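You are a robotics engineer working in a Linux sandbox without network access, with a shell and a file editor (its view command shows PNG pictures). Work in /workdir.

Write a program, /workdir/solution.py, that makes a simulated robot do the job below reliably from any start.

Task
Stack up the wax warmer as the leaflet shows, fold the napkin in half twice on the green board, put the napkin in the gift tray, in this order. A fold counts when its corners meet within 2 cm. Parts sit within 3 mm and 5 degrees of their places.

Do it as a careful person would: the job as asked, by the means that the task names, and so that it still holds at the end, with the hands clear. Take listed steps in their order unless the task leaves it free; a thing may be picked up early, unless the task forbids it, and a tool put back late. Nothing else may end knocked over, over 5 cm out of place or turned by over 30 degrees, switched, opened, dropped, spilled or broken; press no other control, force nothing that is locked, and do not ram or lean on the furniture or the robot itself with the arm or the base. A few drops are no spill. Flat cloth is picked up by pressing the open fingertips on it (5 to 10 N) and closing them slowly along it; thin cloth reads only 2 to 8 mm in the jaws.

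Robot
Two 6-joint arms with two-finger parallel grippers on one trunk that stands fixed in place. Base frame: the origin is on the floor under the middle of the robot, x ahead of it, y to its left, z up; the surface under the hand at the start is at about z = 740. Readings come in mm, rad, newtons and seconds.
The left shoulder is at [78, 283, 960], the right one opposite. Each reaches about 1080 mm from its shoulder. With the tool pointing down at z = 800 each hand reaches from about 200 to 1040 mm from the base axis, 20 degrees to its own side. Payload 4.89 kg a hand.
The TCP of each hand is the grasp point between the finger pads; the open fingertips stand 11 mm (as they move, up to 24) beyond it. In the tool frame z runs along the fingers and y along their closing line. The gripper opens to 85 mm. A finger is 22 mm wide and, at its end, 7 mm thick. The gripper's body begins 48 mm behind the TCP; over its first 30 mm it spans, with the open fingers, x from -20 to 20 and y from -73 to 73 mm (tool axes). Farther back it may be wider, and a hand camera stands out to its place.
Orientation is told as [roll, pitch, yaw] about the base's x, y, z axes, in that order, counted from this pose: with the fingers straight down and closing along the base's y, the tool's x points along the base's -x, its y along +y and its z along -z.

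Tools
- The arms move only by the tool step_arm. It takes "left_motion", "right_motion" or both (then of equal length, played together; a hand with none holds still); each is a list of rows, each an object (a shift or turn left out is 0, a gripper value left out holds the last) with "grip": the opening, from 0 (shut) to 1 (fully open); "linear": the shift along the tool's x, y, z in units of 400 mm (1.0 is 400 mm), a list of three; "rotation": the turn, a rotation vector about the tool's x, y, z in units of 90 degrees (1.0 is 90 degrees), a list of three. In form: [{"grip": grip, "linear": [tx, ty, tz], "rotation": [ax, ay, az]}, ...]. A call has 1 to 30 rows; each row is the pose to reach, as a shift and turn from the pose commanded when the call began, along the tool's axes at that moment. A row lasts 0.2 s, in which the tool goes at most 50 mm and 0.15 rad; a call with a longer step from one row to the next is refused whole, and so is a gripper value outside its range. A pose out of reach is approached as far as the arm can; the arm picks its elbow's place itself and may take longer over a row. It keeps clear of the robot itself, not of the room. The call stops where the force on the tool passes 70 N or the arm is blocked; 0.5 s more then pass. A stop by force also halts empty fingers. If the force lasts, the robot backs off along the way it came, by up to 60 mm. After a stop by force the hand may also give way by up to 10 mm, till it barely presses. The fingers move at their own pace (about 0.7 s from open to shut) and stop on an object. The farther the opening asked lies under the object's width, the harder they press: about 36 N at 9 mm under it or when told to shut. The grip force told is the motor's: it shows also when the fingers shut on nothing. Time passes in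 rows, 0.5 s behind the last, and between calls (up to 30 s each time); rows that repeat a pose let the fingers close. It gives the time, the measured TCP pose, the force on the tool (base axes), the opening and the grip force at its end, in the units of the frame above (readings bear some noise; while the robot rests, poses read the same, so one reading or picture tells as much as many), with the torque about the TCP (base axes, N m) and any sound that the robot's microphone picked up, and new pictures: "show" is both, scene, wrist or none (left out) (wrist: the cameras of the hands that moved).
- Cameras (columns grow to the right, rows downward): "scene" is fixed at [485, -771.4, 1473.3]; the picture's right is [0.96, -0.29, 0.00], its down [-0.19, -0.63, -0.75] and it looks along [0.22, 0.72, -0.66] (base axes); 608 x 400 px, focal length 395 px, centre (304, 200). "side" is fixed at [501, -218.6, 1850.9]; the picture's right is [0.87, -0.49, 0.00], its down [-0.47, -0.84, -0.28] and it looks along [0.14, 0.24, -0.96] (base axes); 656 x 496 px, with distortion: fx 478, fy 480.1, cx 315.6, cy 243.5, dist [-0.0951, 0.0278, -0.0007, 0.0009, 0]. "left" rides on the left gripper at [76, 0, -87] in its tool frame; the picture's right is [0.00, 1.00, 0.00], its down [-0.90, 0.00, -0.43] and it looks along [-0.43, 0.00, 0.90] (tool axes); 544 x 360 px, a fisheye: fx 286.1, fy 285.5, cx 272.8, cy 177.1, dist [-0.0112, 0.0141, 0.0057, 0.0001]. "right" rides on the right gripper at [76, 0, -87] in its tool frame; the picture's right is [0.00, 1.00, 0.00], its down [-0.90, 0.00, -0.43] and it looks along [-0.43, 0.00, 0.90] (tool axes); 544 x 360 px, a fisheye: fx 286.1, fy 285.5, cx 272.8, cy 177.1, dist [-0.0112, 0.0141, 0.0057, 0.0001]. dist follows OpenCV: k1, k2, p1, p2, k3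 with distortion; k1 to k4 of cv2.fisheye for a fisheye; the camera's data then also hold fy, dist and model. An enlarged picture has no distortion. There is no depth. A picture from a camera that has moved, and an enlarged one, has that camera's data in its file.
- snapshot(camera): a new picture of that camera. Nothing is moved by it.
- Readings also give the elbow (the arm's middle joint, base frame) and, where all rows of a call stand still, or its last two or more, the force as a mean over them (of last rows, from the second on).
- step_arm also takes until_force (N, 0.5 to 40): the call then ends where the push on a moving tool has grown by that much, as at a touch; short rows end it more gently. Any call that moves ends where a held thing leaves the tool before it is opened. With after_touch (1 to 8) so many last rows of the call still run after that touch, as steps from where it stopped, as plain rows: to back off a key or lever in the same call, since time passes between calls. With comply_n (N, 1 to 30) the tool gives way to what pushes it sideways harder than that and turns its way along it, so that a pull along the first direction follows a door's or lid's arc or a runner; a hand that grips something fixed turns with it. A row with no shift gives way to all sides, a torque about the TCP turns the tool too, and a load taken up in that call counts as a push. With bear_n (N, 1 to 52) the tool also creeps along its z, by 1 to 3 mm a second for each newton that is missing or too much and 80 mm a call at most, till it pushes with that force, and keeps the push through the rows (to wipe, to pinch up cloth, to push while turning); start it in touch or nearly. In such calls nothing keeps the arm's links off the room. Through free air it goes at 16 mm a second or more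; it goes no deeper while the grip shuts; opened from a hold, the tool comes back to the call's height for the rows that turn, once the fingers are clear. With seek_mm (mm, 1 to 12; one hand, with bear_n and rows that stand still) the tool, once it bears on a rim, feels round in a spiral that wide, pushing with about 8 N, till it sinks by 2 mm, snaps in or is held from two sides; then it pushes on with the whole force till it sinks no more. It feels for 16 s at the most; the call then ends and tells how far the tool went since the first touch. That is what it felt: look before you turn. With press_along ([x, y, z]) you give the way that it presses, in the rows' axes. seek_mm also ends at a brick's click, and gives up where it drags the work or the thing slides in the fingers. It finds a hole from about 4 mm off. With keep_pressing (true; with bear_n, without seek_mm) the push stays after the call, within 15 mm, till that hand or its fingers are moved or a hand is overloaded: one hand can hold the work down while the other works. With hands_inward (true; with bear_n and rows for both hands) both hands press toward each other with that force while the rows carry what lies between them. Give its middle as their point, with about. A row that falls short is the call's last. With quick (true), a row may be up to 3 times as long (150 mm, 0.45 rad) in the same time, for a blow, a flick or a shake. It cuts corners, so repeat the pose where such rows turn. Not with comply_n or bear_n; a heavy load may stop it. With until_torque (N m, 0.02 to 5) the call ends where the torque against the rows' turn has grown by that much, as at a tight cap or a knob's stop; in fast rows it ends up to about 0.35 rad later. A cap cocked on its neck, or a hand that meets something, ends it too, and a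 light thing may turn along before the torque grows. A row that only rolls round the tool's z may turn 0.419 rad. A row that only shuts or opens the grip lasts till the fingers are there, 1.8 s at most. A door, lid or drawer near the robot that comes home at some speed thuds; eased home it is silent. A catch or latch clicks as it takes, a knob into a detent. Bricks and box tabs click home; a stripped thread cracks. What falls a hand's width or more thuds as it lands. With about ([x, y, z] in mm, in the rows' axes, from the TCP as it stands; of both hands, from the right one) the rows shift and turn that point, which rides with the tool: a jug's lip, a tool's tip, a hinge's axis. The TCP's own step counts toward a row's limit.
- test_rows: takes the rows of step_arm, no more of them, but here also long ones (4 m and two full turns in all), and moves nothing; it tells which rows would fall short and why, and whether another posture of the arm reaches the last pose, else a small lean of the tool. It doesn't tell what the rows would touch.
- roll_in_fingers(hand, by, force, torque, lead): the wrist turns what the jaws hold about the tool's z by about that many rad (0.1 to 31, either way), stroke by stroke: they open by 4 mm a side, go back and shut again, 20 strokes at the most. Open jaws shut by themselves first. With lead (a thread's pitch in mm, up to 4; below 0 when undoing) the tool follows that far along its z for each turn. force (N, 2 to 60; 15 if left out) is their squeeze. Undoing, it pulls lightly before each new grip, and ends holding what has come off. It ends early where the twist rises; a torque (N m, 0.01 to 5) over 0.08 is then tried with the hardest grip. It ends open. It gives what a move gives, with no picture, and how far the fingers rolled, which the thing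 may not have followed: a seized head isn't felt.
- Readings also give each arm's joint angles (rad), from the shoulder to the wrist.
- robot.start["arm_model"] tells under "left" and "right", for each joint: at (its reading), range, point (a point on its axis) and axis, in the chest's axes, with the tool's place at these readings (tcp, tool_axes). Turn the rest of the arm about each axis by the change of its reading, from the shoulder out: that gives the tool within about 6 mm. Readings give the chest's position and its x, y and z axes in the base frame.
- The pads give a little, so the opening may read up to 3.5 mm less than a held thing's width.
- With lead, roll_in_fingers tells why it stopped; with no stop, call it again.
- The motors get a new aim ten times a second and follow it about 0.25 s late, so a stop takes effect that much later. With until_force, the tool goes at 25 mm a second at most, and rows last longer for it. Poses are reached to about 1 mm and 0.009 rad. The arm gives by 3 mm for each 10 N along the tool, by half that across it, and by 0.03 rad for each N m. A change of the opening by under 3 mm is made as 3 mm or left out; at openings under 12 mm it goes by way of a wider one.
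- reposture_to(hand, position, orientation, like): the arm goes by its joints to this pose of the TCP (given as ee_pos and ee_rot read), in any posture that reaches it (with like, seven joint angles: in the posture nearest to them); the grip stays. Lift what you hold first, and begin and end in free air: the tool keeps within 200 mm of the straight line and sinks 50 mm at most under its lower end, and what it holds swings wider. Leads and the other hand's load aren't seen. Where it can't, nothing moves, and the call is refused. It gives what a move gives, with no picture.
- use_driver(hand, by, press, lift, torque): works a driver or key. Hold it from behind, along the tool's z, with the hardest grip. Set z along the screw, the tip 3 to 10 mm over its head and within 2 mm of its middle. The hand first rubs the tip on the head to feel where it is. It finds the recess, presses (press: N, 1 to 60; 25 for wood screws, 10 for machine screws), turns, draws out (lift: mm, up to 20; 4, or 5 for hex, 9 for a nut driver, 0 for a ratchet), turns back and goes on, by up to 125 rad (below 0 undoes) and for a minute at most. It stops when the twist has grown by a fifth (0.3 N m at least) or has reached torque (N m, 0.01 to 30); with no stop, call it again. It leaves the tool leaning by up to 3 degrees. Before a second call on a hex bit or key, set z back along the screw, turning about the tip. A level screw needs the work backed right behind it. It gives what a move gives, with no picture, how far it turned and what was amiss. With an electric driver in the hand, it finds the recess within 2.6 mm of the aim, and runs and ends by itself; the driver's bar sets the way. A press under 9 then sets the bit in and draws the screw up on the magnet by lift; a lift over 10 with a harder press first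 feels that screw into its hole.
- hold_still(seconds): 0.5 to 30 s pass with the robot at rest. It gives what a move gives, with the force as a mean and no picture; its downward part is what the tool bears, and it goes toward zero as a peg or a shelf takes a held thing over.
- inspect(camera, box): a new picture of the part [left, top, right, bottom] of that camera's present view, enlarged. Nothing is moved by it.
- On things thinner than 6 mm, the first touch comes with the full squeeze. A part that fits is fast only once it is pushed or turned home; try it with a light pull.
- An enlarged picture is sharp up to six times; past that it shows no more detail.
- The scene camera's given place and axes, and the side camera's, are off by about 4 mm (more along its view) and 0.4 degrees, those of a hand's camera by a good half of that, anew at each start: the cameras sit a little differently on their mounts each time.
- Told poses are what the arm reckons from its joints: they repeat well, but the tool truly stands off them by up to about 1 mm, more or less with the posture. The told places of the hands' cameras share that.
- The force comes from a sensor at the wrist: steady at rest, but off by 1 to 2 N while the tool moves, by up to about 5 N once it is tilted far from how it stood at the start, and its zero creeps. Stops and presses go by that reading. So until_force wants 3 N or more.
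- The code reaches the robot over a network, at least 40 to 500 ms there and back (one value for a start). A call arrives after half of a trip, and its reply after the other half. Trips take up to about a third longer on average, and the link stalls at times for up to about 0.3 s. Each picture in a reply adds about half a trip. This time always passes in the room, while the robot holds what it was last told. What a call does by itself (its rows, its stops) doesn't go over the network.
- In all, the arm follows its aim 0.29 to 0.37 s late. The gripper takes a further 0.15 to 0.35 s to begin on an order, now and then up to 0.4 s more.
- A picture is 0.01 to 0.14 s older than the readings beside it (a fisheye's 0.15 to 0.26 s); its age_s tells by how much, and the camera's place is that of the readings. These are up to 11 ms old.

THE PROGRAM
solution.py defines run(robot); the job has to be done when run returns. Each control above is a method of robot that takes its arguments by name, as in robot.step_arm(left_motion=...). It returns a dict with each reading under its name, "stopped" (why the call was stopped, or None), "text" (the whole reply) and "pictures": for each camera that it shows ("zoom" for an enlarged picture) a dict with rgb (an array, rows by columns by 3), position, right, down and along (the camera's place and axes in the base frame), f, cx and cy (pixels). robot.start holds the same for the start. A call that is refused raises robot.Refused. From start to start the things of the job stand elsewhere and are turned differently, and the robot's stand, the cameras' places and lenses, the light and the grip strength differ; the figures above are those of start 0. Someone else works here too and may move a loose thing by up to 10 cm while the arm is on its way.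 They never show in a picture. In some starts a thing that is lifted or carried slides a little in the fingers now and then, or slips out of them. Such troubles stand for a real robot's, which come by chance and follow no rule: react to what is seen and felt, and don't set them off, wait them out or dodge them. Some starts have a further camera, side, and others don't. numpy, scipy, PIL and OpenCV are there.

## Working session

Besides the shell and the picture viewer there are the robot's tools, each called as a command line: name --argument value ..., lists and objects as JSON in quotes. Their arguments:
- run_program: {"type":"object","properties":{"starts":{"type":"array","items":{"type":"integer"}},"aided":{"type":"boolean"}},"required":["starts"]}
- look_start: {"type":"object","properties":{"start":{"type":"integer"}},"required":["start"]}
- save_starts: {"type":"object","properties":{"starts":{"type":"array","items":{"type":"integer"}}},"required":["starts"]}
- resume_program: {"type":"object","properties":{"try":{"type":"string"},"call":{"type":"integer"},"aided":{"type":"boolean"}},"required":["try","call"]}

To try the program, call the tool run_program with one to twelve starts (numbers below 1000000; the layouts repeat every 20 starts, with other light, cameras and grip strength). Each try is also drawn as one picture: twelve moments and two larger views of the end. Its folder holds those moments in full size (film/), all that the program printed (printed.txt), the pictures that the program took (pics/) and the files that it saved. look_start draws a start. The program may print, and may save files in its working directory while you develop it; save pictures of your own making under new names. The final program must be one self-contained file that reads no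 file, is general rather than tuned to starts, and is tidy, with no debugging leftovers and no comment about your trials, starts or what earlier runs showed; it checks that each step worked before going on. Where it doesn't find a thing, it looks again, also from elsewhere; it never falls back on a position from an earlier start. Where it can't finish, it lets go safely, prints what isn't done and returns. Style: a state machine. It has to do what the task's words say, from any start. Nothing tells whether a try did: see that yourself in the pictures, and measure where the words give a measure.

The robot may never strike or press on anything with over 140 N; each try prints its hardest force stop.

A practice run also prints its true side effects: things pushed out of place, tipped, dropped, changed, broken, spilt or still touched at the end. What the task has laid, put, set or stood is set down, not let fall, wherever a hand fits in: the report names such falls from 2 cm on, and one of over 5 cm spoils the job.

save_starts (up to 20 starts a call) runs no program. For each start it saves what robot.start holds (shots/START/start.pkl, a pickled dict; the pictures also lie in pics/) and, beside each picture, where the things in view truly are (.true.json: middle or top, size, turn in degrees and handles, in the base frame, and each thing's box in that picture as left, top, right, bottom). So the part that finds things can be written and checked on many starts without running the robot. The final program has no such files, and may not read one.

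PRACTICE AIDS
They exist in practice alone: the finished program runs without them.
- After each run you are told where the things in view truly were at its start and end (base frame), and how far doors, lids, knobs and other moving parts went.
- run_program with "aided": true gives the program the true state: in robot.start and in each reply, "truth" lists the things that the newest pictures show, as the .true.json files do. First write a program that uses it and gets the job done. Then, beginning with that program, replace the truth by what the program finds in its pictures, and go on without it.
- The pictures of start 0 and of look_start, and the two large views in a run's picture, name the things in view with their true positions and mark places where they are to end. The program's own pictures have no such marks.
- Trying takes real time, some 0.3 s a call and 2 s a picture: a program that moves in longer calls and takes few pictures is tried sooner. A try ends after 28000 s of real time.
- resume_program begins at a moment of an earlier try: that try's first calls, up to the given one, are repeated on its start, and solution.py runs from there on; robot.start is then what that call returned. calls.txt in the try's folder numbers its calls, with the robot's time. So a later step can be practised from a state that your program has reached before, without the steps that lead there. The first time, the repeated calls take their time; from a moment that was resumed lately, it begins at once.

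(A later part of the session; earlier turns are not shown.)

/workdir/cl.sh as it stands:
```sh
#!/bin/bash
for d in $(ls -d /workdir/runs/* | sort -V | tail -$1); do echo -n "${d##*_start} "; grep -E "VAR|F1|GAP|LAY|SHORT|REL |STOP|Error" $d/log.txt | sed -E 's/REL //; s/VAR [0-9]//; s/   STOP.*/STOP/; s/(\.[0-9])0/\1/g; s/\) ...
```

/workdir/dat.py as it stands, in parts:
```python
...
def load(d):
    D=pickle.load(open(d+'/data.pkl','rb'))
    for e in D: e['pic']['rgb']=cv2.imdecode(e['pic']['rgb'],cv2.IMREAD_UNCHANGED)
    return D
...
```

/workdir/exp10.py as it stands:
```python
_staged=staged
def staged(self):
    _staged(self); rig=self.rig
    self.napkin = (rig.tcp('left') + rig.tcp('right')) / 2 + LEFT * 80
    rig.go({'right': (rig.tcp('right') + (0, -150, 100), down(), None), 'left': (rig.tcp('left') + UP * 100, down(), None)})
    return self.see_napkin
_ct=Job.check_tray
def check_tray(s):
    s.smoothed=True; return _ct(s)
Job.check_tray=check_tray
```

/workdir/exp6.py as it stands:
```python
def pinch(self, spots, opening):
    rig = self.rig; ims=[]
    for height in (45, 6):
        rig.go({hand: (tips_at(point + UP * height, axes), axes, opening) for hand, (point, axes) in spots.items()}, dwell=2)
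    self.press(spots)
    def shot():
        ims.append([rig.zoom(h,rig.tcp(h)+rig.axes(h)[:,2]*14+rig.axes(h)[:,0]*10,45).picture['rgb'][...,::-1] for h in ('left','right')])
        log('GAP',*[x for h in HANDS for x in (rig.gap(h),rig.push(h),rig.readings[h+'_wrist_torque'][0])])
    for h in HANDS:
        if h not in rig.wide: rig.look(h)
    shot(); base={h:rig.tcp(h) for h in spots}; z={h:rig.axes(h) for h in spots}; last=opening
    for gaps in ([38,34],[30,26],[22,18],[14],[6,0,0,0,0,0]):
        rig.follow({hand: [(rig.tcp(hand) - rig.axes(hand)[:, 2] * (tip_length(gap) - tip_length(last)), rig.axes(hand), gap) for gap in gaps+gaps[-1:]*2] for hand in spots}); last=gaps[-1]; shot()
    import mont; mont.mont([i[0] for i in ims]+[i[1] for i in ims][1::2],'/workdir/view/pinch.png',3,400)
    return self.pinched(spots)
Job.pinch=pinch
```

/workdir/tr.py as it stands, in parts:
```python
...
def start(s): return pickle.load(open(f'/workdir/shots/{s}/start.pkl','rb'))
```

```bash
cd /workdir; cat src/c_parts.py src/f_job.py
```

```text
# ---------------------------------------------------------------- finding the warmer's parts

ROUND = np.linspace(0, 2 * np.pi, 120, endpoint=False)
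SPOKES = np.c_[np.cos(ROUND), np.sin(ROUND), 0 * ROUND]
TANGENTS = np.cross(UP, SPOKES)


def part_scores(views, part, grid, step):
    """For each place of a grid, how well the views show the part's rim and colour standing there."""
    radius, height = part.rims[0]
    reach = int(radius / step) + 4
    x, y = np.mgrid[-reach:reach + 1, -reach:reach + 1] * step
    r, angle = np.hypot(x, y), np.arctan2(y, x)
    rim = np.exp(-.5 * ((r - radius) / 1.6) ** 2)
    arcs = [rim * np.maximum(np.cos(angle - middle) - .8, 0) for middle in ROUND[::15]]
    face = (r >= part.face[0]) & (r <= part.face[1])

    def mean(image, weights, factor=1.):
        return cv2.filter2D(image.astype(np.float32), -1, (weights * factor / weights.sum()).astype(np.float32))

    total, count = 0., .4
    for view in views:
        colours, shows = view.colours(grid + UP * height)
        smooth = cv2.GaussianBlur(colours, (0, 0), .8)
        dy, dx = (cv2.Sobel(smooth, -1, i, 1 - i, scale=1 / (8 * step)) for i in (1, 0))
        power = (dx * dx + dy * dy).sum(-1) + .01 ** 2
        straight, oblique = (dx * dx - dy * dy).sum(-1) / power, (2 * dx * dy).sum(-1) / power
        pieces = [mean(straight, arc, np.cos(2 * angle)) + mean(oblique, arc, np.sin(2 * angle)) for arc in arcs]
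        outline = np.sort(pieces, axis=0)[:4].mean(0)
        colour = np.abs(mean(likeness(colours, part.colour), face)) ** .7
        slant = np.linalg.norm((grid - view.eye)[..., :2], axis=-1) / (view.eye[2] - TABLE)
        weight = (mean(shows, rim) > .9) / (1 + slant ** 4)
        total = total + weight * np.maximum(outline, 0) * colour
        count = count + weight
    return total / count


def find_parts(views, wanted, known, centre, half, lifts=(0,), least=.15):
    """Places of the wanted parts in a square or so much above it, none of them inside a known part."""
    step = 2.
    grids = np.array([plane(centre + UP * lift, half, half, step) for lift in lifts])
    found = {}
    for part in (p for p in PLAINEST_FIRST if p in wanted):
        scores = np.array([part_scores(views, part, grid, step) for grid in grids])
        for other, place in {**known, **found}.items():
            beside = np.linalg.norm((grids - place)[..., :2], axis=-1)
            scores[(beside < other.radius + part.radius - 8) & (grids[..., 2] < place[2] + other.height / 3)] = 0
        best = np.unravel_index(scores.argmax(), scores.shape)
        if scores[best] > least:
            found[part] = grids[best]
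    return found


def fit_part(view, part, guess, span=6., rise=0., near_half=False):
    """The place near a guess where a part's edges lie best on the picture's, and how well (0 to 1).

    With rise, the height is free by that much, too. near_half is for a part with others on it.
    """
    facing = SPOKES @ (view.eye - guess)
    edges = [(ring, facing > (-10 if near_half else -np.inf)) for ring in part.rims]
    edges += [(ring, facing > ring[0]) for ring in part.skirts]
    points = np.vstack([SPOKES[seen] * radius + UP * height for (radius, height), seen in edges])
    tangents = np.vstack([TANGENTS[seen] for _, seen in edges])
    scale = view.focal[0] / length(guess + UP * part.height - view.eye)
    fine = np.linspace(-1, 1, 5) if rise else np.zeros(1)
    stages = ((span, .75, np.arange(-rise, rise + 1e-6, 1.5), round(max(1.2, scale * .6), 1)),
              (1., .25, fine * 1.2, 1.2), (.21, .07, fine * .3, 1.2))
    place = guess
    for reach, step, lifts, blur in stages:
        offsets = np.arange(-reach, reach + 1e-6, step)
        places = place + np.array(list(itertools.product(offsets, offsets, lifts)))
        strength, shows = view.edges(places[:, None] + points, tangents, blur)
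        best = strength.sum(1).argmax()
        place = places[best]
    return place, float(strength[best].sum() / max(shows[best].sum(), len(points) / 3))


def solve_mount(views, foot):
    """The camera's true seat on the hand and the foot's place, from views of the foot from all round."""
    seen = [(fit_part(v, FOOT, foot, 9, 9)[0] - v.eye) @ v.axes for v in views]

    def misses(x):
        for view in views:
            view.remount(x[:6])
        off = [(v.eye + v.axes @ d - at(x[6:], foot[2])) / (.1, .1, .4) for v, d in zip(views, seen)]
        return np.r_[np.ravel(off), x[:3] / 2, x[3:6] / .004]

    result = least_squares(misses, np.r_[np.zeros(6), foot[:2]])
    return result.x[:6], at(result.x[6:], foot[2]), float(np.abs(result.fun[:-6]).max())


# ---------------------------------------------------------------- the job

class Job:
    """The state machine: each state does one step, checks it and gives the next state.

    The left hand stacks and does the exact looking; both fold; the right one takes the napkin to the tray.
    """
    MOST_VISITS = 16
    DETOURS = ((0, 0), (45, 60), (-45, -60), (45, -60), (-45, 60))          # of a repeated look
    NUDGES = ((0, 0), (0, 0), (0, 0), (1.5, 0), (-1.5, 0))                  # after landing on a rim
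    STROKES = (((-38, 130), (-8, 130)), ((-11, 22), (-11, 0)), ((-11, 50), (-11, 10)))   # from where the folds meet

    def __init__(self, robot):
        self.rig = Rig(robot)
        self.visits = Counter()
        self.attempt = 0
        self.done = []                # steps of the task that are finished
        self.table = TABLE
        self.foot = None
        self.stack = {FOOT: np.zeros(3)}   # stacked parts, each with its place from the foot's
        self.loose = {}               # places of the others
        self.hover_axes = None
        self.held = None              # place of the held part in the tool's axes
        self.landings = 0
        self.seated = self.has_slid = self.smoothed = False
        self.home = None              # where the held part was taken from
        self.slipped_at = None
        self.board = self.napkin = self.shape = self.flat = self.tray = self.spread = None
        self.facing = 0               # heading in which the second fold faces

    def run(self):
        state = self.find_foot
        while state:
            key = (state.__name__, len(self.stack), len(self.done))
            self.attempt = self.visits[key]
            if self.attempt == self.MOST_VISITS:
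                raise GiveUp('no success in the step "%s"' % state.__name__.replace('_', ' '))
            self.visits[key] += 1
            state = state()

    @property
    def part(self):
        """The part whose turn it is."""
        return STACK[len(self.stack)]

    @property
    def perched(self):
        """Whether that part stands on something other than the table."""
        return self.loose[self.part][2] > self.table + 7

    @property
    def safe_level(self):
        """A height of the TCP at which an empty hand passes over the whole warmer."""
        return self.table + 195

    @property
    def detour(self):
        return at(self.DETOURS[self.attempt % len(self.DETOURS)], 0)

    def parked(self, hand):
        return {hand: (np.array([480, 440 * SIDE[hand], self.table + 270]), down(), WIDE)}

    def look_from(self, hand, point, lean=0.):
        """A picture from high over the table; it does no harm if the hand stops a little short."""
        if self.rig.tcp(hand)[2] < self.safe_level - 5:
            self.rig.shift([hand], UP * (self.safe_level - self.rig.tcp(hand)[2]), step=30)
        self.rig.move({hand: (point, leaned_to_reach(hand, point, down(0, lean)), None)})
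        return self.rig.look(hand)

    # ------------------------------------------------------------ finding the parts

    def views_of_parts(self):
        spots = ((600, 520, -10), (600, 360, -10), (600, 200, -10), (810, 200, 0), (810, 360, 0), (810, 520, 0))
        return [self.look_from('left', at((x, y), self.table + 250) + self.detour, lean) for x, y, lean in spots]

    def find_foot(self):
        self.rig.travel({**self.parked('left'), **self.parked('right')}, self.safe_level)
        views, middle = self.views_of_parts(), at((730, 370), self.table)
        self.rig.cameras['left'].learn_table(views, plane(middle, 180, 180, 6))
        self.foot = find_parts(views, [FOOT], {}, middle, 340).get(FOOT)
        return self.find_foot if self.foot is None else self.calibrate

    def over_foot(self, height, yaw=0., gap=WIDE):
        tcp = self.foot + UP * height
        return {'left': (tcp, leaned_to_reach('left', tcp, down(yaw)), gap)}

    def calibrate(self):
        """Feel the table's height in the foot's recess, and learn how the camera sits on the hand."""
        rig = self.rig
        rig.travel(self.over_foot(125), self.safe_level)
        self.foot, quality = fit_part(rig.look('left'), FOOT, self.foot, 12)
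        if quality < .5:
            return self.find_foot
        rig.go(self.over_foot(75, gap=0), step=15, dwell=3)
        floor = rig.feel('left', 65)
        views = []
        rig.go(self.over_foot(120, gap=None))
        rig.grip(['left'], WIDE)
        for height, yaw in ((120, 0), (120, -80), (120, 80), (200, 0)):
            rig.go(self.over_foot(height, yaw))
            views.append(rig.zoom('left', self.foot + UP * 10, 66))
        if floor is None or fit_part(views[0], FOOT, self.foot, 9, 9)[1] < .5:
            return self.find_foot
        self.table = floor - CUP.seat
        mount, self.foot, misfit = solve_mount(views, at(self.foot, self.table))
        if misfit > 10:
            return self.calibrate
        rig.cameras['left'].mount = mount
        return self.survey

    def find_stack(self, views):
        top = list(self.stack)[-1]
        place = find_parts(views, [top], {}, self.foot + UP * top.seat, 140).get(top)
        if place is not None:
            self.foot = at(place, self.table)

    def survey(self):
        views, wanted = self.views_of_parts(), STACK[len(self.stack):]
        self.find_stack(views)
        self.loose = find_parts(views, wanted, {FOOT: self.foot}, at((730, 340), self.table), 370)
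        if self.slipped_at is not None:
            return self.find_fallen
        enough = len(self.loose) == len(wanted) or (self.attempt and self.part in self.loose)
        return self.aim if enough else self.survey

    def find_fallen(self):
        """A part that slipped out may have come to rest on something else."""
        part, spot = self.part, at(self.slipped_at, self.table)
        views = [self.look_from('left', spot + offset + self.detour / 2 + UP * 215)
                 for offset in ((-30, 0, 0), (60, 0, 0), (20, 70, 0), (20, -70, 0))]
        lifts = np.arange(0, self.slipped_at[2] - self.table + 1, 5)
        beside = {other: place for other, place in self.loose.items() if other is not part}
        place = find_parts(views, [part], {FOOT: self.foot, **beside}, spot, 130, lifts, .1).get(part)
        if place is None and part not in self.loose:
            return self.find_fallen
        self.loose[part] = self.loose[part] if place is None else place
        return self.aim

    # ------------------------------------------------------------ stacking

    def obstacles(self, with_stack=True):
        """All that stands around the part whose turn it is."""
        places = {part: place for part, place in self.loose.items() if part is not self.part}
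        if with_stack:
            places.update({part: self.foot + offset for part, offset in self.stack.items()})
        return [(place, part.radius, place[2] + part.height) for part, place in places.items()]

    def grasp_pose(self):
        """The grasp with the most room round the hand, as upright and as straight as will do."""
        part, place = self.part, self.loose[self.part]
        opening, obstacles = part.width + 22, self.obstacles(apart(place, self.foot) > 10)
        choices = []
        for yaw, lean in itertools.product(range(-90, 91, 10), range(0, 36, 5)):
            axes = down(yaw, lean)
            tcp = tips_at(place + UP * part.hold, axes, part.width)
            ends = ((tcp, axes), (at(tcp, self.safe_level), axes), (at(self.foot, self.safe_level), down(0, lean)))
            if all(in_reach('left', *end) for end in ends):
                room = min(clearance(tcp + hand_points(opening) @ axes.T, obstacles), 12)
                choices.append((room - .04 * abs(yaw) - .3 * lean, tcp, axes, opening, lean))
        if not choices:
            raise GiveUp('the %s is out of reach' % part.name)
        _, tcp, axes, opening, lean = max(choices, key=lambda choice: choice[0])
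        self.hover_axes = down(0, lean)
        return tcp, axes, opening

    def aim(self):
        """Look at the part from close above."""
        rig, part, place = self.rig, self.part, self.loose[self.part]
        tcp, axes, _ = self.grasp_pose()
        rig.travel({'left': (at(tcp, place[2] + part.rims[0][1] + 85), axes, WIDE)}, self.safe_level)
        view = rig.zoom('left', place + UP * part.height / 2, part.radius + 30)
        seen, quality = fit_part(view, part, place, 12, 0 if place[2] == self.table else 4.5)
        if quality < (.3 if self.perched else .45):
            return self.survey
        self.loose[part] = seen
        return self.aim if apart(seen, place) > 9 else self.grasp

    def grasp(self):
        """Come down gently, see that the part is still between the fingers, and take it."""
        rig, part, place, perched = self.rig, self.part, self.loose[self.part], self.perched
        tcp, axes, opening = self.grasp_pose()
        above = {'left': (at(tcp, rig.tcp('left')[2]), axes, opening)}
        if np.trace(axes.T @ rig.axes('left')) < 2.9:
            rig.travel(above, self.safe_level)
        rig.go(above, dwell=2)
        if rig.move({'left': (tcp, axes, None)}, step=10, until_force=5):
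            if not perched or rig.tcp('left')[2] > tcp[2] + part.rims[0][1] - part.hold:
                return self.survey
            rig.shift(['left'], UP * 3)
        seen, quality = fit_part(rig.look('left'), part, place, 5)
        if not perched and (quality < .4 or apart(seen, place) > 4):
            return self.survey
        rig.grip(['left'], part.width - 12)
        if not self.holding():
            rig.grip(['left'], opening)
            return self.survey
        self.held = rig.axes('left').T @ (place - rig.tcp('left')) * (1, 0, 1)
        self.landings, self.slipped_at = 0, None
        if perched:
            return self.set_aside
        self.home = place
        return self.carry

    def holding(self):
        return abs(self.rig.gap('left') - self.part.width) < 4

    def lost_part(self):
        self.slipped_at, self.held = self.held_place(), None
        self.rig.grip(['left'], self.part.width + 12)
        return self.survey

    def hold_at(self, underside, axes):
        return {'left': (underside - axes @ self.held, axes, None)}

    def held_place(self):
        return self.rig.tcp('left') + self.rig.axes('left') @ self.held

    def over_stack(self):
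        """Where the held part's underside is when it hovers over the part that is to bear it."""
        bearer = [part for part in self.stack if part.radius > self.part.radius - 4][-1]
        top = max(part.seat + part.height for part in self.stack)
        return at(self.foot + self.stack[bearer] / 2, self.table + top + 8)

    def carrying_way(self, end, end_axes):
        """Poses that bring the held part to a place: low, and round other things rather than over them."""
        start, axes, obstacles = self.held_place(), self.rig.axes('left'), self.obstacles()
        twist = Rotation.from_matrix(end_axes @ axes.T).as_rotvec()
        shares = np.linspace(0, 1, 61)

        def turned(share):
            return Rotation.from_rotvec(share * twist).as_matrix() @ axes

        hand, rim = hand_points(self.part.width) - self.held, SPOKES[::8] * self.part.radius
        load = np.array([np.vstack([hand @ turned(share).T, rim]) for share in shares])

        def way_by(corner):
            legs = np.cumsum([0, apart(start, corner) + 1e-6, apart(corner, end) + 1e-6])
            way = resample([at(point, self.table + 15) for point in (start, corner, end)], legs, len(shares))
            lift = lift_needed(way[:, None] + load, obstacles)
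            return legs[2] * (1 + 4 * np.mean(lift > 0)), way + UP * maximum_filter1d(lift, 3)[:, None]

        known = np.array([start, end, *(place for place, _, _ in obstacles)])
        corners = [(start + end) / 2, *itertools.product(*np.linspace(known.min(0), known.max(0), 9).T[:2])]
        way = min(map(way_by, corners), key=lambda choice: choice[0])[1]
        way[:, 2] = np.maximum(way[:, 2], (start[2] + 15) * (np.linalg.norm((way - start)[:, :2], axis=1) < 40))
        way = np.c_[np.vstack([start, way, end]), np.r_[0, shares, 1]]
        steps = np.diff(way, axis=0)
        rows = np.cumsum([0, *np.maximum(np.linalg.norm(steps[:, :3], axis=1) / 16, steps[:, 3] * length(twist) / .1)])
        return [(point[:3] - turned(point[3]) @ self.held, turned(point[3]), None)
                for point in resample(way, rows, math.ceil(rows[-1]) + 1)[1:]]

    def carry(self):
        trouble = self.rig.follow({'left': self.carrying_way(self.over_stack(), self.hover_axes)})
        if not self.holding():
            return self.lost_part()
        return self.carry if trouble else self.align

    def put_back(self):
        """Stand the held part where it was taken from. Tells whether it stayed in the fingers till then."""
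        rig = self.rig
        rig.follow({'left': self.carrying_way(self.home + UP * 25, rig.axes('left'))})
        if not self.holding():
            return False
        rig.shift(['left'], UP * (self.table - 12 - self.held_place()[2]), step=5, until_force=4)
        self.loose[self.part], self.held = at(self.held_place(), self.table), None
        rig.grip(['left'], self.part.width + 16)
        return True

    def set_aside(self):
        """A part that may sit askew in the fingers is stood on the table and taken anew."""
        return self.aim if self.put_back() else self.lost_part()

    def align(self):
        """See the held part and the foot in one picture, and bring the one over the other."""
        rig, part = self.rig, self.part
        view = rig.zoom('left', self.held_place() + UP * (part.rims[0][1] / 2 - 20), 72)
        if not self.holding():
            return self.lost_part()
        foot, quality = fit_part(view, FOOT, self.foot, 9, near_half=True)
        if quality < .55:
            self.find_stack([self.look_from('left', self.foot + offset + UP * 260)
                             for offset in (AHEAD * -60, LEFT * 70, LEFT * -70, AHEAD * 70)])
            return self.carry
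        self.foot = foot
        free, free_quality = fit_part(view, part, self.held_place(), 7.5, 7.5)
        kept = self.held_place() + view.tool[:, 1] * ((free - self.held_place()) @ view.tool[:, 1])
        self.has_slid = free_quality > fit_part(view, part, kept, 0)[1] + .1
        self.held = view.tool.T @ ((free if self.has_slid else kept) - view.tcp)
        rig.go(self.hold_at(self.over_stack() + at(self.NUDGES[self.landings], 0), self.hover_axes), dwell=2)
        return self.lower

    def lower(self):
        """Set the part down; the height at which it touches tells whether it is home."""
        rig, part, hover = self.rig, self.part, self.held_place()
        seat = self.table + part.seat
        rig.move(self.hold_at(at(hover, seat - 10), self.hover_axes), step=5, until_force=4)
        rig.settle()
        if not self.holding():
            return self.lost_part()
        high = self.held_place()[2] - seat
        self.seated = abs(high) < 2.8
        self.landings += 1
        wedged = part is DOME and self.landings >= 3 and 0 < high < 9.5 and not self.has_slid
        if high >= 2.8 and not wedged:                # the dome binds in the fingers and drops home once let go
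            rig.move(self.hold_at(hover, self.hover_axes), step=10)
            return self.align if self.landings < len(self.NUDGES) else self.set_aside
        rig.grip(['left'], part.width + 12)
        self.held = None
        rig.shift(['left'], UP * (part.height + 15), step=15)
        return self.check

    def see_on_stack(self, part, rise):
        """A part's place from the foot's, or None if it does not show on the stack."""
        seat = self.foot + UP * part.seat
        self.rig.go(self.over_foot(part.seat + part.rims[0][1] + 85), step=25)
        view = self.rig.zoom('left', seat - UP * part.seat / 4, 72)
        foot, foot_quality = fit_part(view, FOOT, self.foot, 9, near_half=True)
        place, quality = fit_part(view, part, foot + UP * part.seat, 6, rise)
        if min(foot_quality, quality + .1) < .55:
            return None
        self.foot = foot
        return place - foot

    def check(self):
        part = self.part
        offset = self.see_on_stack(part, 0 if self.seated else 7.5)
        if offset is None:
            return self.survey
        if length(offset[:2]) > 2.2 + .3 * self.attempt or offset[2] > part.seat + 2.8:
            self.loose[part] = self.foot + offset
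            return self.grasp
        self.stack[part] = offset
        del self.loose[part]
        if len(self.stack) < len(STACK):
            return self.aim if self.part in self.loose else self.survey
        self.done.append(STEPS[0])
        return self.find_board
```

```bash
cd /workdir; diff src_ctx8/g_cloth.py src/g_cloth.py; cat exp7.py; ./cl.sh 24 260
```

```text
54a55,56
>             if self.facing != -90 or abs(napkin.yaw) > 15:
>                 return self.turn_to_tray
107,113c109,113
<     def laying_ways(self, starts, run, tilt, last_height):
<         """Ways on which a hanging fold is drawn along and lowered, the fingers trailing by tilt."""
<         hinge = turn(np.cross(UP, run), tilt)
<         shares = np.linspace(0, 1, 25)
<         heights = np.interp(shares, [0, .4, 1], [143, 103, last_height])
<         return {hand: [(tips_at(point + run * share + UP * height, hinge @ axes), hinge @ axes, None)
<                        for share, height in zip(shares, heights)] for hand, (point, axes) in starts.items()}
---
>     def hang(self, spots):
>         """Lift the pinched line until both halves hang."""
>         for height, step in ((40, 6), (146, 12)):
>             self.rig.go({hand: (tips_at(point + UP * height, axes), axes, None)
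>                          for hand, (point, axes) in spots.items()}, step=step)
115,117c115,132
<     def hang_and_lay(self, spots, choices):
<         """Lift the pinched line until both halves hang, then lay them along the first ways in reach."""
<         rig = self.rig
---
>     def ways_of_fold(self, half, leans, stations, step=9):
>         """Ways of the hands that hold a fold by its ends, through stations of its middle.
> 
>         A station is (x, y, height over the board, heading in which the fold leads, how far the fingers trail).
>         """
>         stations = np.array(stations, float)
>         legs = np.diff(stations, axis=0)
>         marks = np.cumsum([0, *np.maximum(np.linalg.norm(legs[:, :3], axis=1), 2.2 * np.abs(legs[:, 3:]).max(1))])
>         ways = {hand: [] for hand in HANDS}
>         for x, y, height, course, tilt in resample(stations, marks, int(marks[-1] / step) + 2):
>             for hand in HANDS:
>                 axes = turn(UP, course) @ turn(LEFT, tilt) @ leans[hand]
>                 point = turn(UP, course) @ LEFT * SIDE[hand] * half + (x, y, self.board[2] + 1 + height)
>                 ways[hand].append((tips_at(point, axes), axes, None))
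>         return ways
> 
>     def lay(self, choices):
>         """Draw the hanging fold along the first ways that are in reach, and let it go."""
120,123c135
<         for height, step in ((40, 6), (146, 12)):
<             rig.go({hand: (tips_at(point + UP * height, axes), axes, None) for hand, (point, axes) in spots.items()},
<                    step=step)
<         rig.go({hand: way[0] for hand, way in ways.items()}, step=12, dwell=4)
---
>         self.rig.go({hand: way[0] for hand, way in ways.items()}, step=12, dwell=4)
125c137
<         self.let_cloth_go(spots)
---
>         self.let_cloth_go(HANDS)
141,145c153,159
<             half = apart(spots['left'][0], spots['right'][0]) / 2
<             middle = at((np.clip(480, self.board[0] - 180, self.board[0] - 100), self.board[1] - 15), level)
<             starts = {hand: (middle + LEFT * SIDE[hand] * half, down(90)) for hand in HANDS}
<             self.hang_and_lay(spots, [self.laying_ways(starts, AHEAD * 150, tilt, 7) for tilt in range(30, -1, -5)])
<             self.napkin = middle + AHEAD * 85
---
>             half, leans = apart(spots['left'][0], spots['right'][0]) / 2, dict.fromkeys(HANDS, down(90))
>             x, y = np.clip(480, self.board[0] - 180, self.board[0] - 100), self.board[1] - 15
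>             self.hang(spots)
>             self.lay([self.ways_of_fold(half, leans, [(x + run, y, height, 0, tilt) for run, height in
>                                                       ((0, 143), (60, 103), (150, 7))], 8.7)
>                       for tilt in range(30, -1, -5)])
>             self.napkin = at((x + 85, y), level)
149c163,166
<         """Take both ends of the strip's middle line; the fold comes to lie on the tray's side."""
---
>         """Take both ends of the strip's middle line, and draw it back onto the board over the table's edge.
> 
>         The edge combs the four layers straight; lowered onto the board, their corners would catch and curl.
>         """
151,152c168,169
<         spots = {}
<         for hand, end, inset, lean in (('right', 1, 12, -4), ('left', -1, 19, 24)):
---
>         spots, leans = {}, {}
>         for hand, end, inset, lean in (('left', 1, 12, -4), ('right', -1, 22, 24)):
156c173
<             spots[hand] = (at(point, level), down(strip.yaw, lean))
---
>             spots[hand], leans[hand] = (at(point, level), down(strip.yaw, lean)), down(90, lean)
158c175
<         rig.travel({**above, 'left': (above['left'][0] + LEFT * 200 + UP * 60, *above['left'][1:])}, self.safe_level)
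---
>         rig.travel({**above, 'right': (above['right'][0] + (0, -200, 60), *above['right'][1:])}, self.safe_level)
161,172c178,202
<             half = apart(spots['left'][0], spots['right'][0]) / 2
<             fold_y = self.tray.centre[1] + 250
<             choices = []
<             for x in np.linspace(np.clip(self.tray.centre[0], self.board[0] - 85, self.board[0] + 85),
<                                  self.board[0] - 85, 12):
<                 starts = {'right': (at((x + half, fold_y + 190), level - 2), down(0, -4)),
<                           'left': (at((x - half, fold_y + 190), level - 2), down(0, 24))}
<                 choices.append(self.laying_ways(starts, LEFT * -190, 30, 10))
<             self.hang_and_lay(spots, choices)
<             self.napkin = (rig.tcp('left') + rig.tcp('right')) / 2 + LEFT * 80
<             rig.go({'right': (rig.tcp('right') + (0, -150, 100), down(), None),
<                     'left': (rig.tcp('left') + UP * 100, down(), None)})
---
>             left, right = spots['left'][0], spots['right'][0]
>             half, edge, y = apart(left, right) / 2, self.board[0] - 215, self.board[1] - 50
>             self.hang(spots)
>             self.draw(self.ways_of_fold(half, leans, [(*(left + right)[:2] / 2, 148, strip.yaw - 90, 0),
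>                                                       (edge - 45, y, 148, 0, 0), (edge - 45, y, H2, 0, 0)], 12))
>             self.lay([self.ways_of_fold(half, leans, [(edge - 45, y, H2, 0, 0), (edge, y, H2, 0, tilt),
>                                                       (edge + 175, y, H2, 0, tilt), (edge + 205, y, 10, 0, tilt)])
>                       for tilt in range(T2, -1, -5)])
>             self.napkin, self.facing = at((edge + 130, y), level), 0
>             rig.go({hand: (rig.tcp(hand) + (0, 100 * SIDE[hand], 110), down(), None) for hand in HANDS})
>         return self.see_napkin
> 
>     def turn_to_tray(self):
>         """Slide the folded napkin round under the fingertips, till its second fold faces the tray."""
>         rig, napkin, opening = self.rig, self.shape, 70
>         self.facing += (napkin.yaw - self.facing + 45) % 90 - 45
>         start, axes = at(napkin.centre, self.board[2] + 3), down(self.facing + 45)
>         goal = at((np.clip(self.tray.centre[0], self.board[0] - 80, self.board[0]), self.board[1] - 20), start[2])
>         rig.travel(self.parked('left'), self.safe_level)
>         rig.travel({'right': (tips_at(start + UP * 100, axes), axes, opening)}, self.safe_level)
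>         rig.go({'right': (tips_at(start + UP * 8, axes, opening), axes, opening)}, step=25, dwell=2)
>         self.press(['right'], 8)
>         rig.move({'right': (rig.tcp('right') + goal - start - UP * 2, down(-45), None)}, step=8, dwell=2)
>         rig.shift(['right'], UP * 60, step=12)
>         self.napkin, self.facing = goal, -90
248,251d277
<         if not self.smoothed:
<             self.smooth(napkin, self.table + 5)
<             self.smoothed = True
<             return self.check_tray
def off_stripe(view, point):
    """How far the napkin's stripe runs from the middle between the fingers, along their closing line."""
    x, y, z = view.tool.T
    lanes = np.arange(-40, 40.1, .25)
    faces = view.tcp + 11 * x + (tip_length(view.gap) - np.arange(3, 16.))[:, None, None] * z + lanes[:, None] * y
    shade = np.gradient(view.colours(faces)[0].mean(0), axis=0)
    shifts = np.arange(-16, 17)
    rims = np.abs(np.abs(lanes) - view.gap / 2 - 3.5) < 7
    mirror = [-(np.roll(shade, -s, 0) * np.roll(shade, -s, 0)[::-1])[rims].sum() for s in shifts]
    middle = shifts[np.argmax(mirror)] * .25
    near = lanes[np.abs(lanes) < 13]
    cloth = point + np.arange(-3, 3.1)[:, None, None] * np.cross(y, UP) + (near + (view.tcp - point) @ y)[:, None] * y
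    blue = view.colours(cloth)[0][..., 1].mean(0)
    weights = np.maximum((blue.max() + blue.min()) / 2 - blue, 0)
    return np.average(near, weights=weights) - middle, middle, np.ptp(blue)
_p0=Job.pinch
def pinch(self, spots, opening):
    if opening==40: return _p0(self,spots,opening)
    rig = self.rig; op=dict(zip(('right','left'),opening))
    for height in (45, 6):
        rig.go({hand: (tips_at(point + UP * height, axes), axes, op[hand]) for hand, (point, axes) in spots.items()}, dwell=2)
    for h in HANDS:
        if h not in rig.wide: rig.look(h)
    o={h:off_stripe(rig.zoom(h,spots[h][0],50),spots[h][0]-AHEAD*7*(h=='left')) for h in spots}
    log('GAP off',*[np.array(o[h]) for h in o])
    rig.go({h:(rig.tcp(h)+rig.axes(h)[:,1]*(o[h][0]+CEN[h]),rig.axes(h),None) for h in spots},dwell=1)
    self.press(spots)
    n=len(closing(max(opening))); gaps={h:np.array(closing(max(opening)))*np.where(np.array(closing(max(opening)))>11,1,1) for h in spots}
    gaps={h:[*np.linspace(op[h],14,n-3)[1:],6,0,0,0] for h in spots}
    rig.follow({hand: [(rig.tcp(hand) - rig.axes(hand)[:, 2] * (tip_length(gap) - tip_length(op[hand])), rig.axes(hand), gap) for gap in gaps[hand]] for hand in spots})
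    rig.grip(spots, 0, rows=6); log('GAP',*[rig.gap(h) for h in spots])
    for h in spots: rig.zoom(h,spots[h][0],40)
    if self.pinched(spots): return True
    self.let_cloth_go(spots); return False
Job.pinch=pinch
1125 g1.9 1.9|F1 (-6,3)(-4,3)|goff (1.4,2.2,0.3)(-0.1,-0.8,0.3)|g4.5 6.1|LAY q (-14,-5)(6,0)(-9,-14)=21 2.6 2.9|LAY free (-14,-5)(6,-1)(-9,-14)=20|(-14,-5)(6,-1)(-9,-14)=20|(-9,0)(3,0)(-18,-16)=26|g1.6|x (-9,1)(4,0)(-17,-16)=26|che (-13,-3)(4,-1)(-16,-14)=24|
1126 g2.0 2.0|F1 (-9,2)(0,3)|goff (-0.6,-2.5,0.3)(-1.0,1.0,0.2)|g4.0 5.0|LAY q (-14,-5)(10,1)(-5,-14)=25 3.6 2.3|LAY free (-14,-4)(10,1)(-5,-14)=25|(-14,-4)(10,1)(-5,-14)=25|(-10,-1)(6,1)(-15,-15)=26|g1.7|x (-11,0)(7,0)(-15,-16)=27|che (-15,-7)(7,1)(-11,-15)=24|
1127 g2.0 2.0|   SHORT left (740.3,39.1,915.8)(741.0,38.3,934.5)|F1 (-7,2)(0,2)|goff (-0.3,-0.5,0.3)(-1.6,1.2,0.3)|g2.0 3.2|LAY q (-8,-3)(14,-2)(3,-11)=22 2.0 2.8|LAY free (-9,-3)(14,-2)(3,-11)=23|(-9,-3)(14,-2)(3,-11)=23|(-6,-3)(4,0)(-8,-7)=14|g2.4|x (-9,-5)(5,1)(
1086 LAY hang (2,-1)(-13,21)(-16,20)=28|LAY e20 (7,-2)(-12,7)(-7,4)=21 1.6 1.9|LAY free (7,-2)(-12,7)(-7,4)=21|
1106 LAY hang (14,-11)(-6,5)(7,20)=32|LAY e20 (14,-5)(-5,1)(1,-5)=20 2.6 3.5|LAY free (15,-4)(-5,1)(1,-4)=21|
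1122 g1.9 1.9|   SHORT left (741.4,40.5,911.1)(742.8,40.0,934.6)|F1 (-5,3)(-1,3)|g4.0 4.7|(12,-6)(-4,1)(0,-6)=17|STOP|(12,-6)(-4,0)(1,-6)=17|(12,-6)(-4,-1)(2,-8)=17|g1.9|x (12,-6)(-4,0)(1,-12)=17|che (12,-9)(-6,1)(1,-19)=21|
1123 g2.0 2.0|F1 (-5,3)(-2,3)|g3.5 8.8|STOP|g1.5|
1124 g5.7 2.1|F1 (-8,3)(0,3)|g4.4 5.2|(11,-2)(-5,2)(1,-2)=16|STOP|(11,-1)(-5,3)(1,-2)=16|(10,-2)(-5,1)(4,-7)=15|g1.6|x (10,-1)(-5,1)(4,-8)=15|che (9,-1)(-7,0)(15,-30)=37|
1125 g1.9 1.9|F1 (-5,3)(1,3)|g1.6 5.1|(10,-2)(-7,5)(-2,0)=18|STOP|(10,-1)(-7,4)(-1,0)=18|(10,-2)(-5,3)(3,-6)=16|g1.9|x (9,-2)(-6,3)(2,-6)=16|che (9,3)(-7,-3)(3,-19)=23|
1129 g1.9 1.9|F1 (-5,3)(-2,2)|g8.0 5.1|(10,-4)(-24,1)(-11,-1)=34|STOP|(10,-5)(-23,3)(-11,-1)=34|(10,-5)(-22,2)(-7,-6)=33|g0.0|x (10,-6)(-23,1)(-8,-6)=34|(10,-6)(-23,1)(-8,-6)=34|(10,-5)(-22,1)(-5,-8)=33|g0.0|x (9,-6)(-23,1)(-5,-7)=33|(9,-5)(-23,2)(-5,-7)=33|(10,-6)
1138 g2.1 4.7|   SHORT left (740.9,-9.1,912.0)(742.1,-10.0,935.2)|F1 (-5,2)(0,3)|g5.2 5.7|(9,-1)(-7,1)(-2,0)=16|STOP|(9,-1)(-6,1)(-1,0)=15|(8,-1)(-7,1)(2,-6)=15|STOP|g9.1|x (8,-1)(-7,1)(2,-7)=15|che (9,-2)(-7,2)(-3,-9)=16|
1123 LAY 0 (512.0,81.0,897.0)(609,71,745)(503,102,770)(559,63,745)(489,92,786) 8.8|LAY 8 (462.0,85.0,897.0)(520,-4,741)(469,109,771)(478,17,729)(452,109,786) 9.2|LAY 16 (451.0,82.0,828.0)(470,-8,649)(461,106,702)(451,10,658)(444,108,716) 9.2|LAY 24 (451.0,82.0,769.
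1122 g1.9 1.9|   SHORT left (741.7,40.1,912.3)(742.1,39.5,934.6)|F1 (-5,3)(-1,3)|g5.3 4.7|(12,-4)(-13,1)(-2,-4)=25 @-623|(11,-4)(-13,1)(-2,-5)=25 @-21|g1.9|x (11,-4)(-13,0)(-1,-7)=24 @-1|che (10,1)(-14,-2)(5,-20)=26 @-296|
1123 g2.0 2.0|F1 (-5,3)(-1,3)|g7.7 5.3|(11,-4)(-16,2)(-1,-9)=28 @-580|(11,-4)(-16,3)(-1,-10)=28 @127|g1.5|x (11,-4)(-16,3)(-1,-11)=28 @148|che (10,1)(-15,-1)(10,-26)=35 @-146|
1124 g4.7 2.1|F1 (-6,3)(0,3)|g2.9 4.4|(13,-4)(-7,2)(0,-3)=21 @-574|(13,-4)(-7,2)(0,-3)=21 @-24|g2.1|x (13,-5)(-7,2)(0,-6)=21 @-9|che (11,-7)(-8,3)(0,-16)=21 @-314|
1129 g1.9 1.9|F1 (-6,3)(-3,2)|g2.4 2.9|(10,-3)(-16,-1)(-16,-2)=26 @-626|(10,-3)(-16,-1)(-16,-2)=26 @130|g1.9|x (10,-4)(-16,1)(-15,-2)=26 @139|che (9,-6)(-16,3)(-12,-7)=27 @-177|
1130 g2.1 2.1|F1 (-4,2)(1,3)|g2.4 4.5|(11,-4)(-6,1)(0,-4)=18 @-477|(11,-5)(-6,0)(1,-5)=18 @28|g9.6|x (11,-4)(-6,1)(0,-4)=18 @42|che (11,-4)(-7,0)(-4,-8)=18 @-239|
1133 g6.6 2.0|F1 (-6,2)(2,2)|g5.1 3.5|(10,-3)(-9,2)(-2,-1)=20 @-624|(10,-4)(-8,2)(-1,-2)=19 @23|g10.5|x (11,-4)(-8,2)(-1,-1)=20 @37|che (11,-4)(-10,1)(-3,-7)=22 @-269|
1122 g1.9 1.9|   SHORT left (741.3,39.3,914.8)(742.2,38.6,934.6)|F1 (-5,2)(0,3)|g3.7 6.8|(-11,-2)(12,0)(-2,-17)=23 @-625|(-11,-2)(12,1)(-2,-16)=23 @-19|(-11,-1)(12,1)(-1,-13)=23 @-12|g1.9|x (-10,1)(13,1)(0,-14)=23 @3|che (-13,-1)(12,0)(0,-9)=25 @-293|
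1123 g2.0 2.0|F1 (-9,2)(-1,2)|g3.5 9.9|F1 (-92,-37)(-60,-48)|F1 (-88,-36)(-59,-49)|F1 (-88,-31)(-62,-49)|g1.5|F1 (-88,-30)(-63,-48)|
1124 g2.1 2.1|F1 (-5,3)(1,3)|g4.7 5.2|(-11,-2)(8,0)(-2,-11)=19 @-574|(-11,-2)(7,0)(-2,-11)=18 @-19|(-8,2)(7,-1)(-3,-11)=15 @-15|g2.9|x (-9,3)(7,-1)(-3,-11)=16 @-4|che (-10,-1)(7,-1)(-1,-6)=17 @-299|
1129 g1.9 1.9|F1 (-5,2)(0,2)|g2.4 5.1|(-12,-2)(9,-3)(-2,-6)=21 @-626|(-12,-2)(9,-3)(-2,-6)=21 @130|(-8,2)(9,-3)(-2,-5)=18 @133|g2.4|x (-7,3)(10,-4)(-1,-6)=18 @142|che (-11,0)(9,-4)(-1,-5)=20 @-161|
1130 g2.1 2.1|F1 (-6,2)(0,2)|g2.4 2.4|(-12,-1)(10,0)(1,-8)=22 @-474|(-12,-2)(10,-1)(1,-8)=22 @30|(-9,1)(10,-1)(1,-8)=19 @35|g2.4|x (-9,2)(10,-1)(1,-8)=19 @45|che (-10,0)(10,-1)(3,-6)=20 @-245|
1138 g2.1 3.9|   SHORT left (739.7,-10.7,911.9)(741.1,-11.7,935.2)|F1 (-7,3)(-4,3)|g5.2 7.3|(-13,-2)(14,-1)(-1,-14)=27 @-625|(-8,-3)(14,0)(0,-15)=22 @-69|(-8,-3)(14,0)(-2,-13)=22 @-66|g2.3|x (-8,-3)(15,0)(-1,-13)=23 @-55|che (-9,-2)(14,-1)(-2,-7)=23 @-349|
```

```bash
cd /workdir; for f in exp1.py exp2.py exp3.py exp4.py exp5.py exp6.py exp8.py exp9.py exp10.py exp11.py; do echo "== $f $(wc -l <$f)"; grep -E "^def |^#|^    def " $f | cut -c1-150; done; python3 -c "
import pickle,glob
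s=pickle.load(open(sorted(glob.glob('shots/*/start.pkl'))[0],'rb'))
for h in ('left','right'):
    print(h,[j['range'] for j in s['arm_model'][h]['joints']] if 'joints' in s['arm_model'][h] else s['arm_model'][h].keys())
"; ls runs | tail -20; ls runs/075_start1122
```

```text
== exp1.py 66
def peek(s,tag):
def laying2(starts,run):
def second_fold(self):
def dab(s,hand,point,slide,yaw,top=35,low=3):
def sweep(s,hand,start,inward,run,yaw):
def even_corner(s):
def to_tray2(s):
    def see():
== exp2.py 84
def peek(s,tag):
def shove(s,d):
def epinch(s,inner=22,opening=42,roll=0,share=1.,F=7,xo=0,along=False,bear=False):
def trial(s):
def sideviews(s,tag):
def dab(s,hand,point,slide,yaw,top=35,low=3):
def vroll(s,inset=11,low=2,run=22,y0=22):
def scoop(s,th=50,opening=30,depth=22,xo=0,comp=0):
    def pose(d,h): return {'right':(tips_at(e+n.left*(d+opening/2*math.cos(math.radians(th)))+UP*h,axes,opening),axes,opening)}
def trial2(s):
== exp3.py 81
def peek(s,tag):
def first_fold(self):
def second_fold(self):
def even_corner(s):
def to_tray(s):
    def pose(d,h): return {'right':(tips_at(e+n.left*(d+opening/2*math.cos(math.radians(th)))+UP*h,axes,opening),axes,opening)}
== exp4.py 8
def dabs(s):
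== exp5.py 30
def second_fold(self):
def smooth_on_board(s): return None
== exp6.py 16
def pinch(self, spots, opening):
    def shot():
== exp8.py 99
def corners(s):
def way_of(starts,keys,n):
def staged(self):
def stage(s,tag,pic=False):
def peek(s): stage(s,'now',True)
def filmed(self):
    def draw(ways):
def side(s,tag=''):
def sideview(s):
def scoop_at(self,along,depth=38,roll=50,opening=30,drag=30,close=True):
def retreat(s):
def reshape(s):
def sideview(s):
def strokes(s): reshape(s); s.smooth(s.shape,s.board[2]); log('LAY strokes',corners(s))
== exp9.py 29
def second_fold(self):
def iron(self):
def second_fold(self):
== exp10.py 10
def staged(self):
def check_tray(s):
== exp11.py 30
def pair(mid,half,yaw,tilt):
def corners2(s,yaw=0):
def through(s,keys,half,step=9):
def edge_lay(s):
left dict_keys(['at', 'range', 'point', 'axis', 'slides', 'tcp', 'tool_axes'])
right dict_keys(['at', 'range', 'point', 'axis', 'slides', 'tcp', 'tool_axes'])
071_start1106
072_start1122
072_start1123
072_start1124
072_start1125
072_start1129
072_start1138
073_start1123
074_start1122
074_start1123
074_start1124
074_start1129
074_start1130
074_start1133
075_start1122
075_start1123
075_start1124
075_start1129
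075_start1130
075_start1138
calls.txt
data.pkl
film
film.png
log.txt
pics
printed.txt
solution.py
state104.pkl
state121.pkl
state136.pkl
state165.pkl
state54.pkl
state76.pkl
```

```bash
cd /workdir; cat exp9.py; cat exp5.py | head -30; python3 -c "
import pickle,glob
s=pickle.load(open(sorted(glob.glob('shots/*/start.pkl'))[0],'rb'))
for h in ('left','right'): print(s['arm_model'][h]['range'])
"; cat runs/075_start1122/log.txt | cut -c1-120 | tail -40
```

```text
def second_fold(self):
    rig, strip, level = self.rig, self.shape, self.board[2] + 3
    spots = {}
    for hand, end, inset, lean in (('right', 1, 12, -4), ('left', -1, 21, 24)):
        outward = strip.ahead * end
        inside = self.flat.onto_stripe(strip.centre + outward * (strip.size[0] / 2 - 20), strip.left)
        point = inside + outward * (strip.edge(inside, outward, (-20, 20)) - inset)
        spots[hand] = (at(point, level), down(strip.yaw, lean))
    above = {hand: (tips_at(point + UP * 110, axes), axes, None) for hand, (point, axes) in spots.items()}
    rig.travel({**above, 'left': (above['left'][0] + LEFT * 200 + UP * 60, *above['left'][1:])}, self.safe_level)
    rig.go(above)
    if not self.pinch(spots, (42,42)): return None
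    return staged(self)
Job.second_fold=second_fold; _wrap('second_fold')
def iron(self):
    rig,strip=self.rig,self.shape; axes=down(strip.yaw+90); rig.travel(self.parked('left'),self.safe_level)
    lanes=np.arange(12,135,24.); lanes=np.r_[-lanes,lanes]
    pts=[at(c+strip.ahead*(strip.edge(c,strip.ahead,(-6,0,6))-6),self.board[2]) for c in [strip.centre+strip.left*l for l in lanes]]
    rig.travel({'right':(tips_at(pts[0]+UP*60,axes),axes,0)},self.safe_level); rig.grip(['right'],0)
    for p in pts:
        rig.go({'right':(tips_at(p+UP*22,axes),axes,0)},step=25)
        rig.follow({'right':[(tips_at(p+UP*h,axes),axes,None) for h in (14,7,2,0,0,0,10,22)]})
    rig.grip(['right'],WIDE); self.ironed=True
    return self.see_napkin
_sf=Job.second_fold
def second_fold(self):
    if IRON and not getattr(self,'ironed',0): return iron(self)
    return _sf(self)
Job.second_fold=second_fold
V_=startno()//20%len(VARIANTS); SEQ=list(VARIANTS[V_]); log('VAR',V_)
def second_fold(self):
    rig, strip, level = self.rig, self.shape, self.board[2] + 3
    P=dict(off=0,op=42,dy=0,ni=19,fi=12,F=7); P.update(SEQ.pop(0) if len(SEQ)>1 else SEQ[0]); log('GAP',*['%s%s'%kv for kv in P.items() if kv[0] in SHOW])
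    spots = {}
    for hand, end, inset, lean in (('right', 1, P['fi'], -4), ('left', -1, P['ni'], 24)):
        outward = strip.ahead * end
        inside = self.flat.onto_stripe(strip.centre + strip.left*P['off'] + outward * (strip.size[0] / 2 - 20), strip.left)
        point = inside + outward * (strip.edge(inside, outward, (-20, 20)) - inset) + strip.left*P['dy']*(end<0)
        spots[hand] = (at(point, level), down(strip.yaw, lean))
    above = {hand: (tips_at(point + UP * 110, axes), axes, None) for hand, (point, axes) in spots.items()}
    rig.travel({**above, 'left': (above['left'][0] + LEFT * 200 + UP * 60, *above['left'][1:])}, self.safe_level)
    rig.go(above)
    if self.pinch(spots, P['op']):
        if P['off']:
            self.let_cloth_go(spots,P['op']); rig.go({'right': (rig.tcp('right') + (0, -150, 100), down(), None), 'left': (rig.tcp('left') + UP * 100, down(), None)})
            return self.see_napkin
        half = apart(spots['left'][0], spots['right'][0]) / 2
        fold_y = self.tray.centre[1] + 250
        choices = []
        for x in np.linspace(np.clip(self.tray.centre[0], self.board[0] - 85, self.board[0] + 85), self.board[0] - 85, 12):
            starts = {'right': (at((x + half, fold_y + 190), level - 2), down(0, -4)), 'left': (at((x - half, fold_y + 190), level - 2), down(0, 24))}
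            choices.append(self.laying_ways(starts, LEFT * -190, 30, 10))
        self.hang_and_lay(spots, choices)
        self.napkin = (rig.tcp('left') + rig.tcp('right')) / 2 + LEFT * 80
    rig.go({'right': (rig.tcp('right') + (0, -150, 100), down(), None), 'left': (rig.tcp('left') + UP * 100, down(), None)})
    return self.see_napkin
Job.second_fold=second_fold; _wrap('second_fold')
def smooth_on_board(s): return None
Job.smooth_on_board=smooth_on_board
[[-2.96706, 2.96706], [-1.65806, 1.95477], [0.0, 0.0], [0.03491, 2.86234], [-1.15192, 4.76475], [-2.96706, 2.96706], [-3.05433, 3.05433]]
[[-2.96706, 2.96706], [-1.65806, 1.95477], [0.0, 0.0], [0.03491, 2.86234], [-1.15192, 4.76475], [-2.96706, 2.96706], [-3.05433, 3.05433]]
   fit foot 9 9 (742.4,178.3,742.2) d (0.2,0.6,2.2) q 0.79 err (-0.6,-2.7,2.2) 0
   fit foot 9 9 (742.4,178.3,742.3) d (0.2,0.6,2.7) q 0.79 err (-0.6,-2.7,2.3) 0
   fit foot 9 9 (741.2,182.0,741.9) d (-1.0,4.4,2.2) q 0.85 err (-1.8,1.0,1.9) 0
   fit foot 9 9 (746.4,178.8,742.8) d (4.2,1.1,3.1) q 0.73 err (3.4,-2.2,2.8) 0
   fit foot 9 9 (742.5,178.2,742.0) d (0.2,0.6,2.4) q 0.79 err (-0.5,-2.8,2.0) 0
   mount (-1.6,2.5,2.6) (-0.0,-0.0,-0.0) (744.1,180.9,739.6) 1.41
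find_board #0 t54 c40
   outline board napkin (761.0,-71.0,743.6) (358.0,358.0) 0.00
find_tray #0 t66 c47
   outline tray (689.1,-375.6,759.6) (215.8,202.1) -2.20
see_napkin #0 t75 c54
   outline napkin (748.8,-83.4,745.6) (292.9,287.1) 5.56
first_fold #0 t86 c61
GAP 1.90 1.90
see_napkin #1 t124 c76
   SHORT left (741.3,39.3,914.8) (742.2,38.6,934.6)
   outline napkin (675.5,-83.5,745.6) (149.0,291.0) 0.00
F1 (-5,2) (0,3)
second_fold #0 t138 c85
GAP 3.70 6.80
see_napkin #2 t190 c104
   outline napkin (700.5,-126.5,745.6) (147.0,151.0) 0.00
REL see (-11,-2) (12,0) (-2,-17) max 23 @-625
turn_to_tray #0 t199 c111
see_napkin #0 t222 c121
   outline napkin (691.2,-90.3,745.6) (152.1,144.7) 0.98
REL see (-11,-2) (12,1) (-2,-16) max 23 @-19
smooth_on_board #0 t235 c129
see_napkin #1 t254 c136
   outline napkin (700.3,-85.8,745.6) (151.6,145.0) -1.40
REL see (-11,-1) (12,1) (-1,-13) max 23 @-12
to_tray #0 t268 c144
   outline tray (686.9,-375.4,759.6) (222.1,202.3) -2.05
GAP 1.90
REL x (-10,1) (13,1) (0,-14) max 23 @3
check_tray #0 t308 c165
   outline napkin (692.2,-368.1,749.6) (154.9,146.0) -3.37
   outline tray (689.5,-375.6,749.6) (228.0,208.6) -2.10
REL che (-13,-1) (12,0) (0,-9) max 25 @-293
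END ['stack the wax warmer', 'fold the napkin twice', 'put the napkin in the gift tray'] 324.00 cpu 8.47
```

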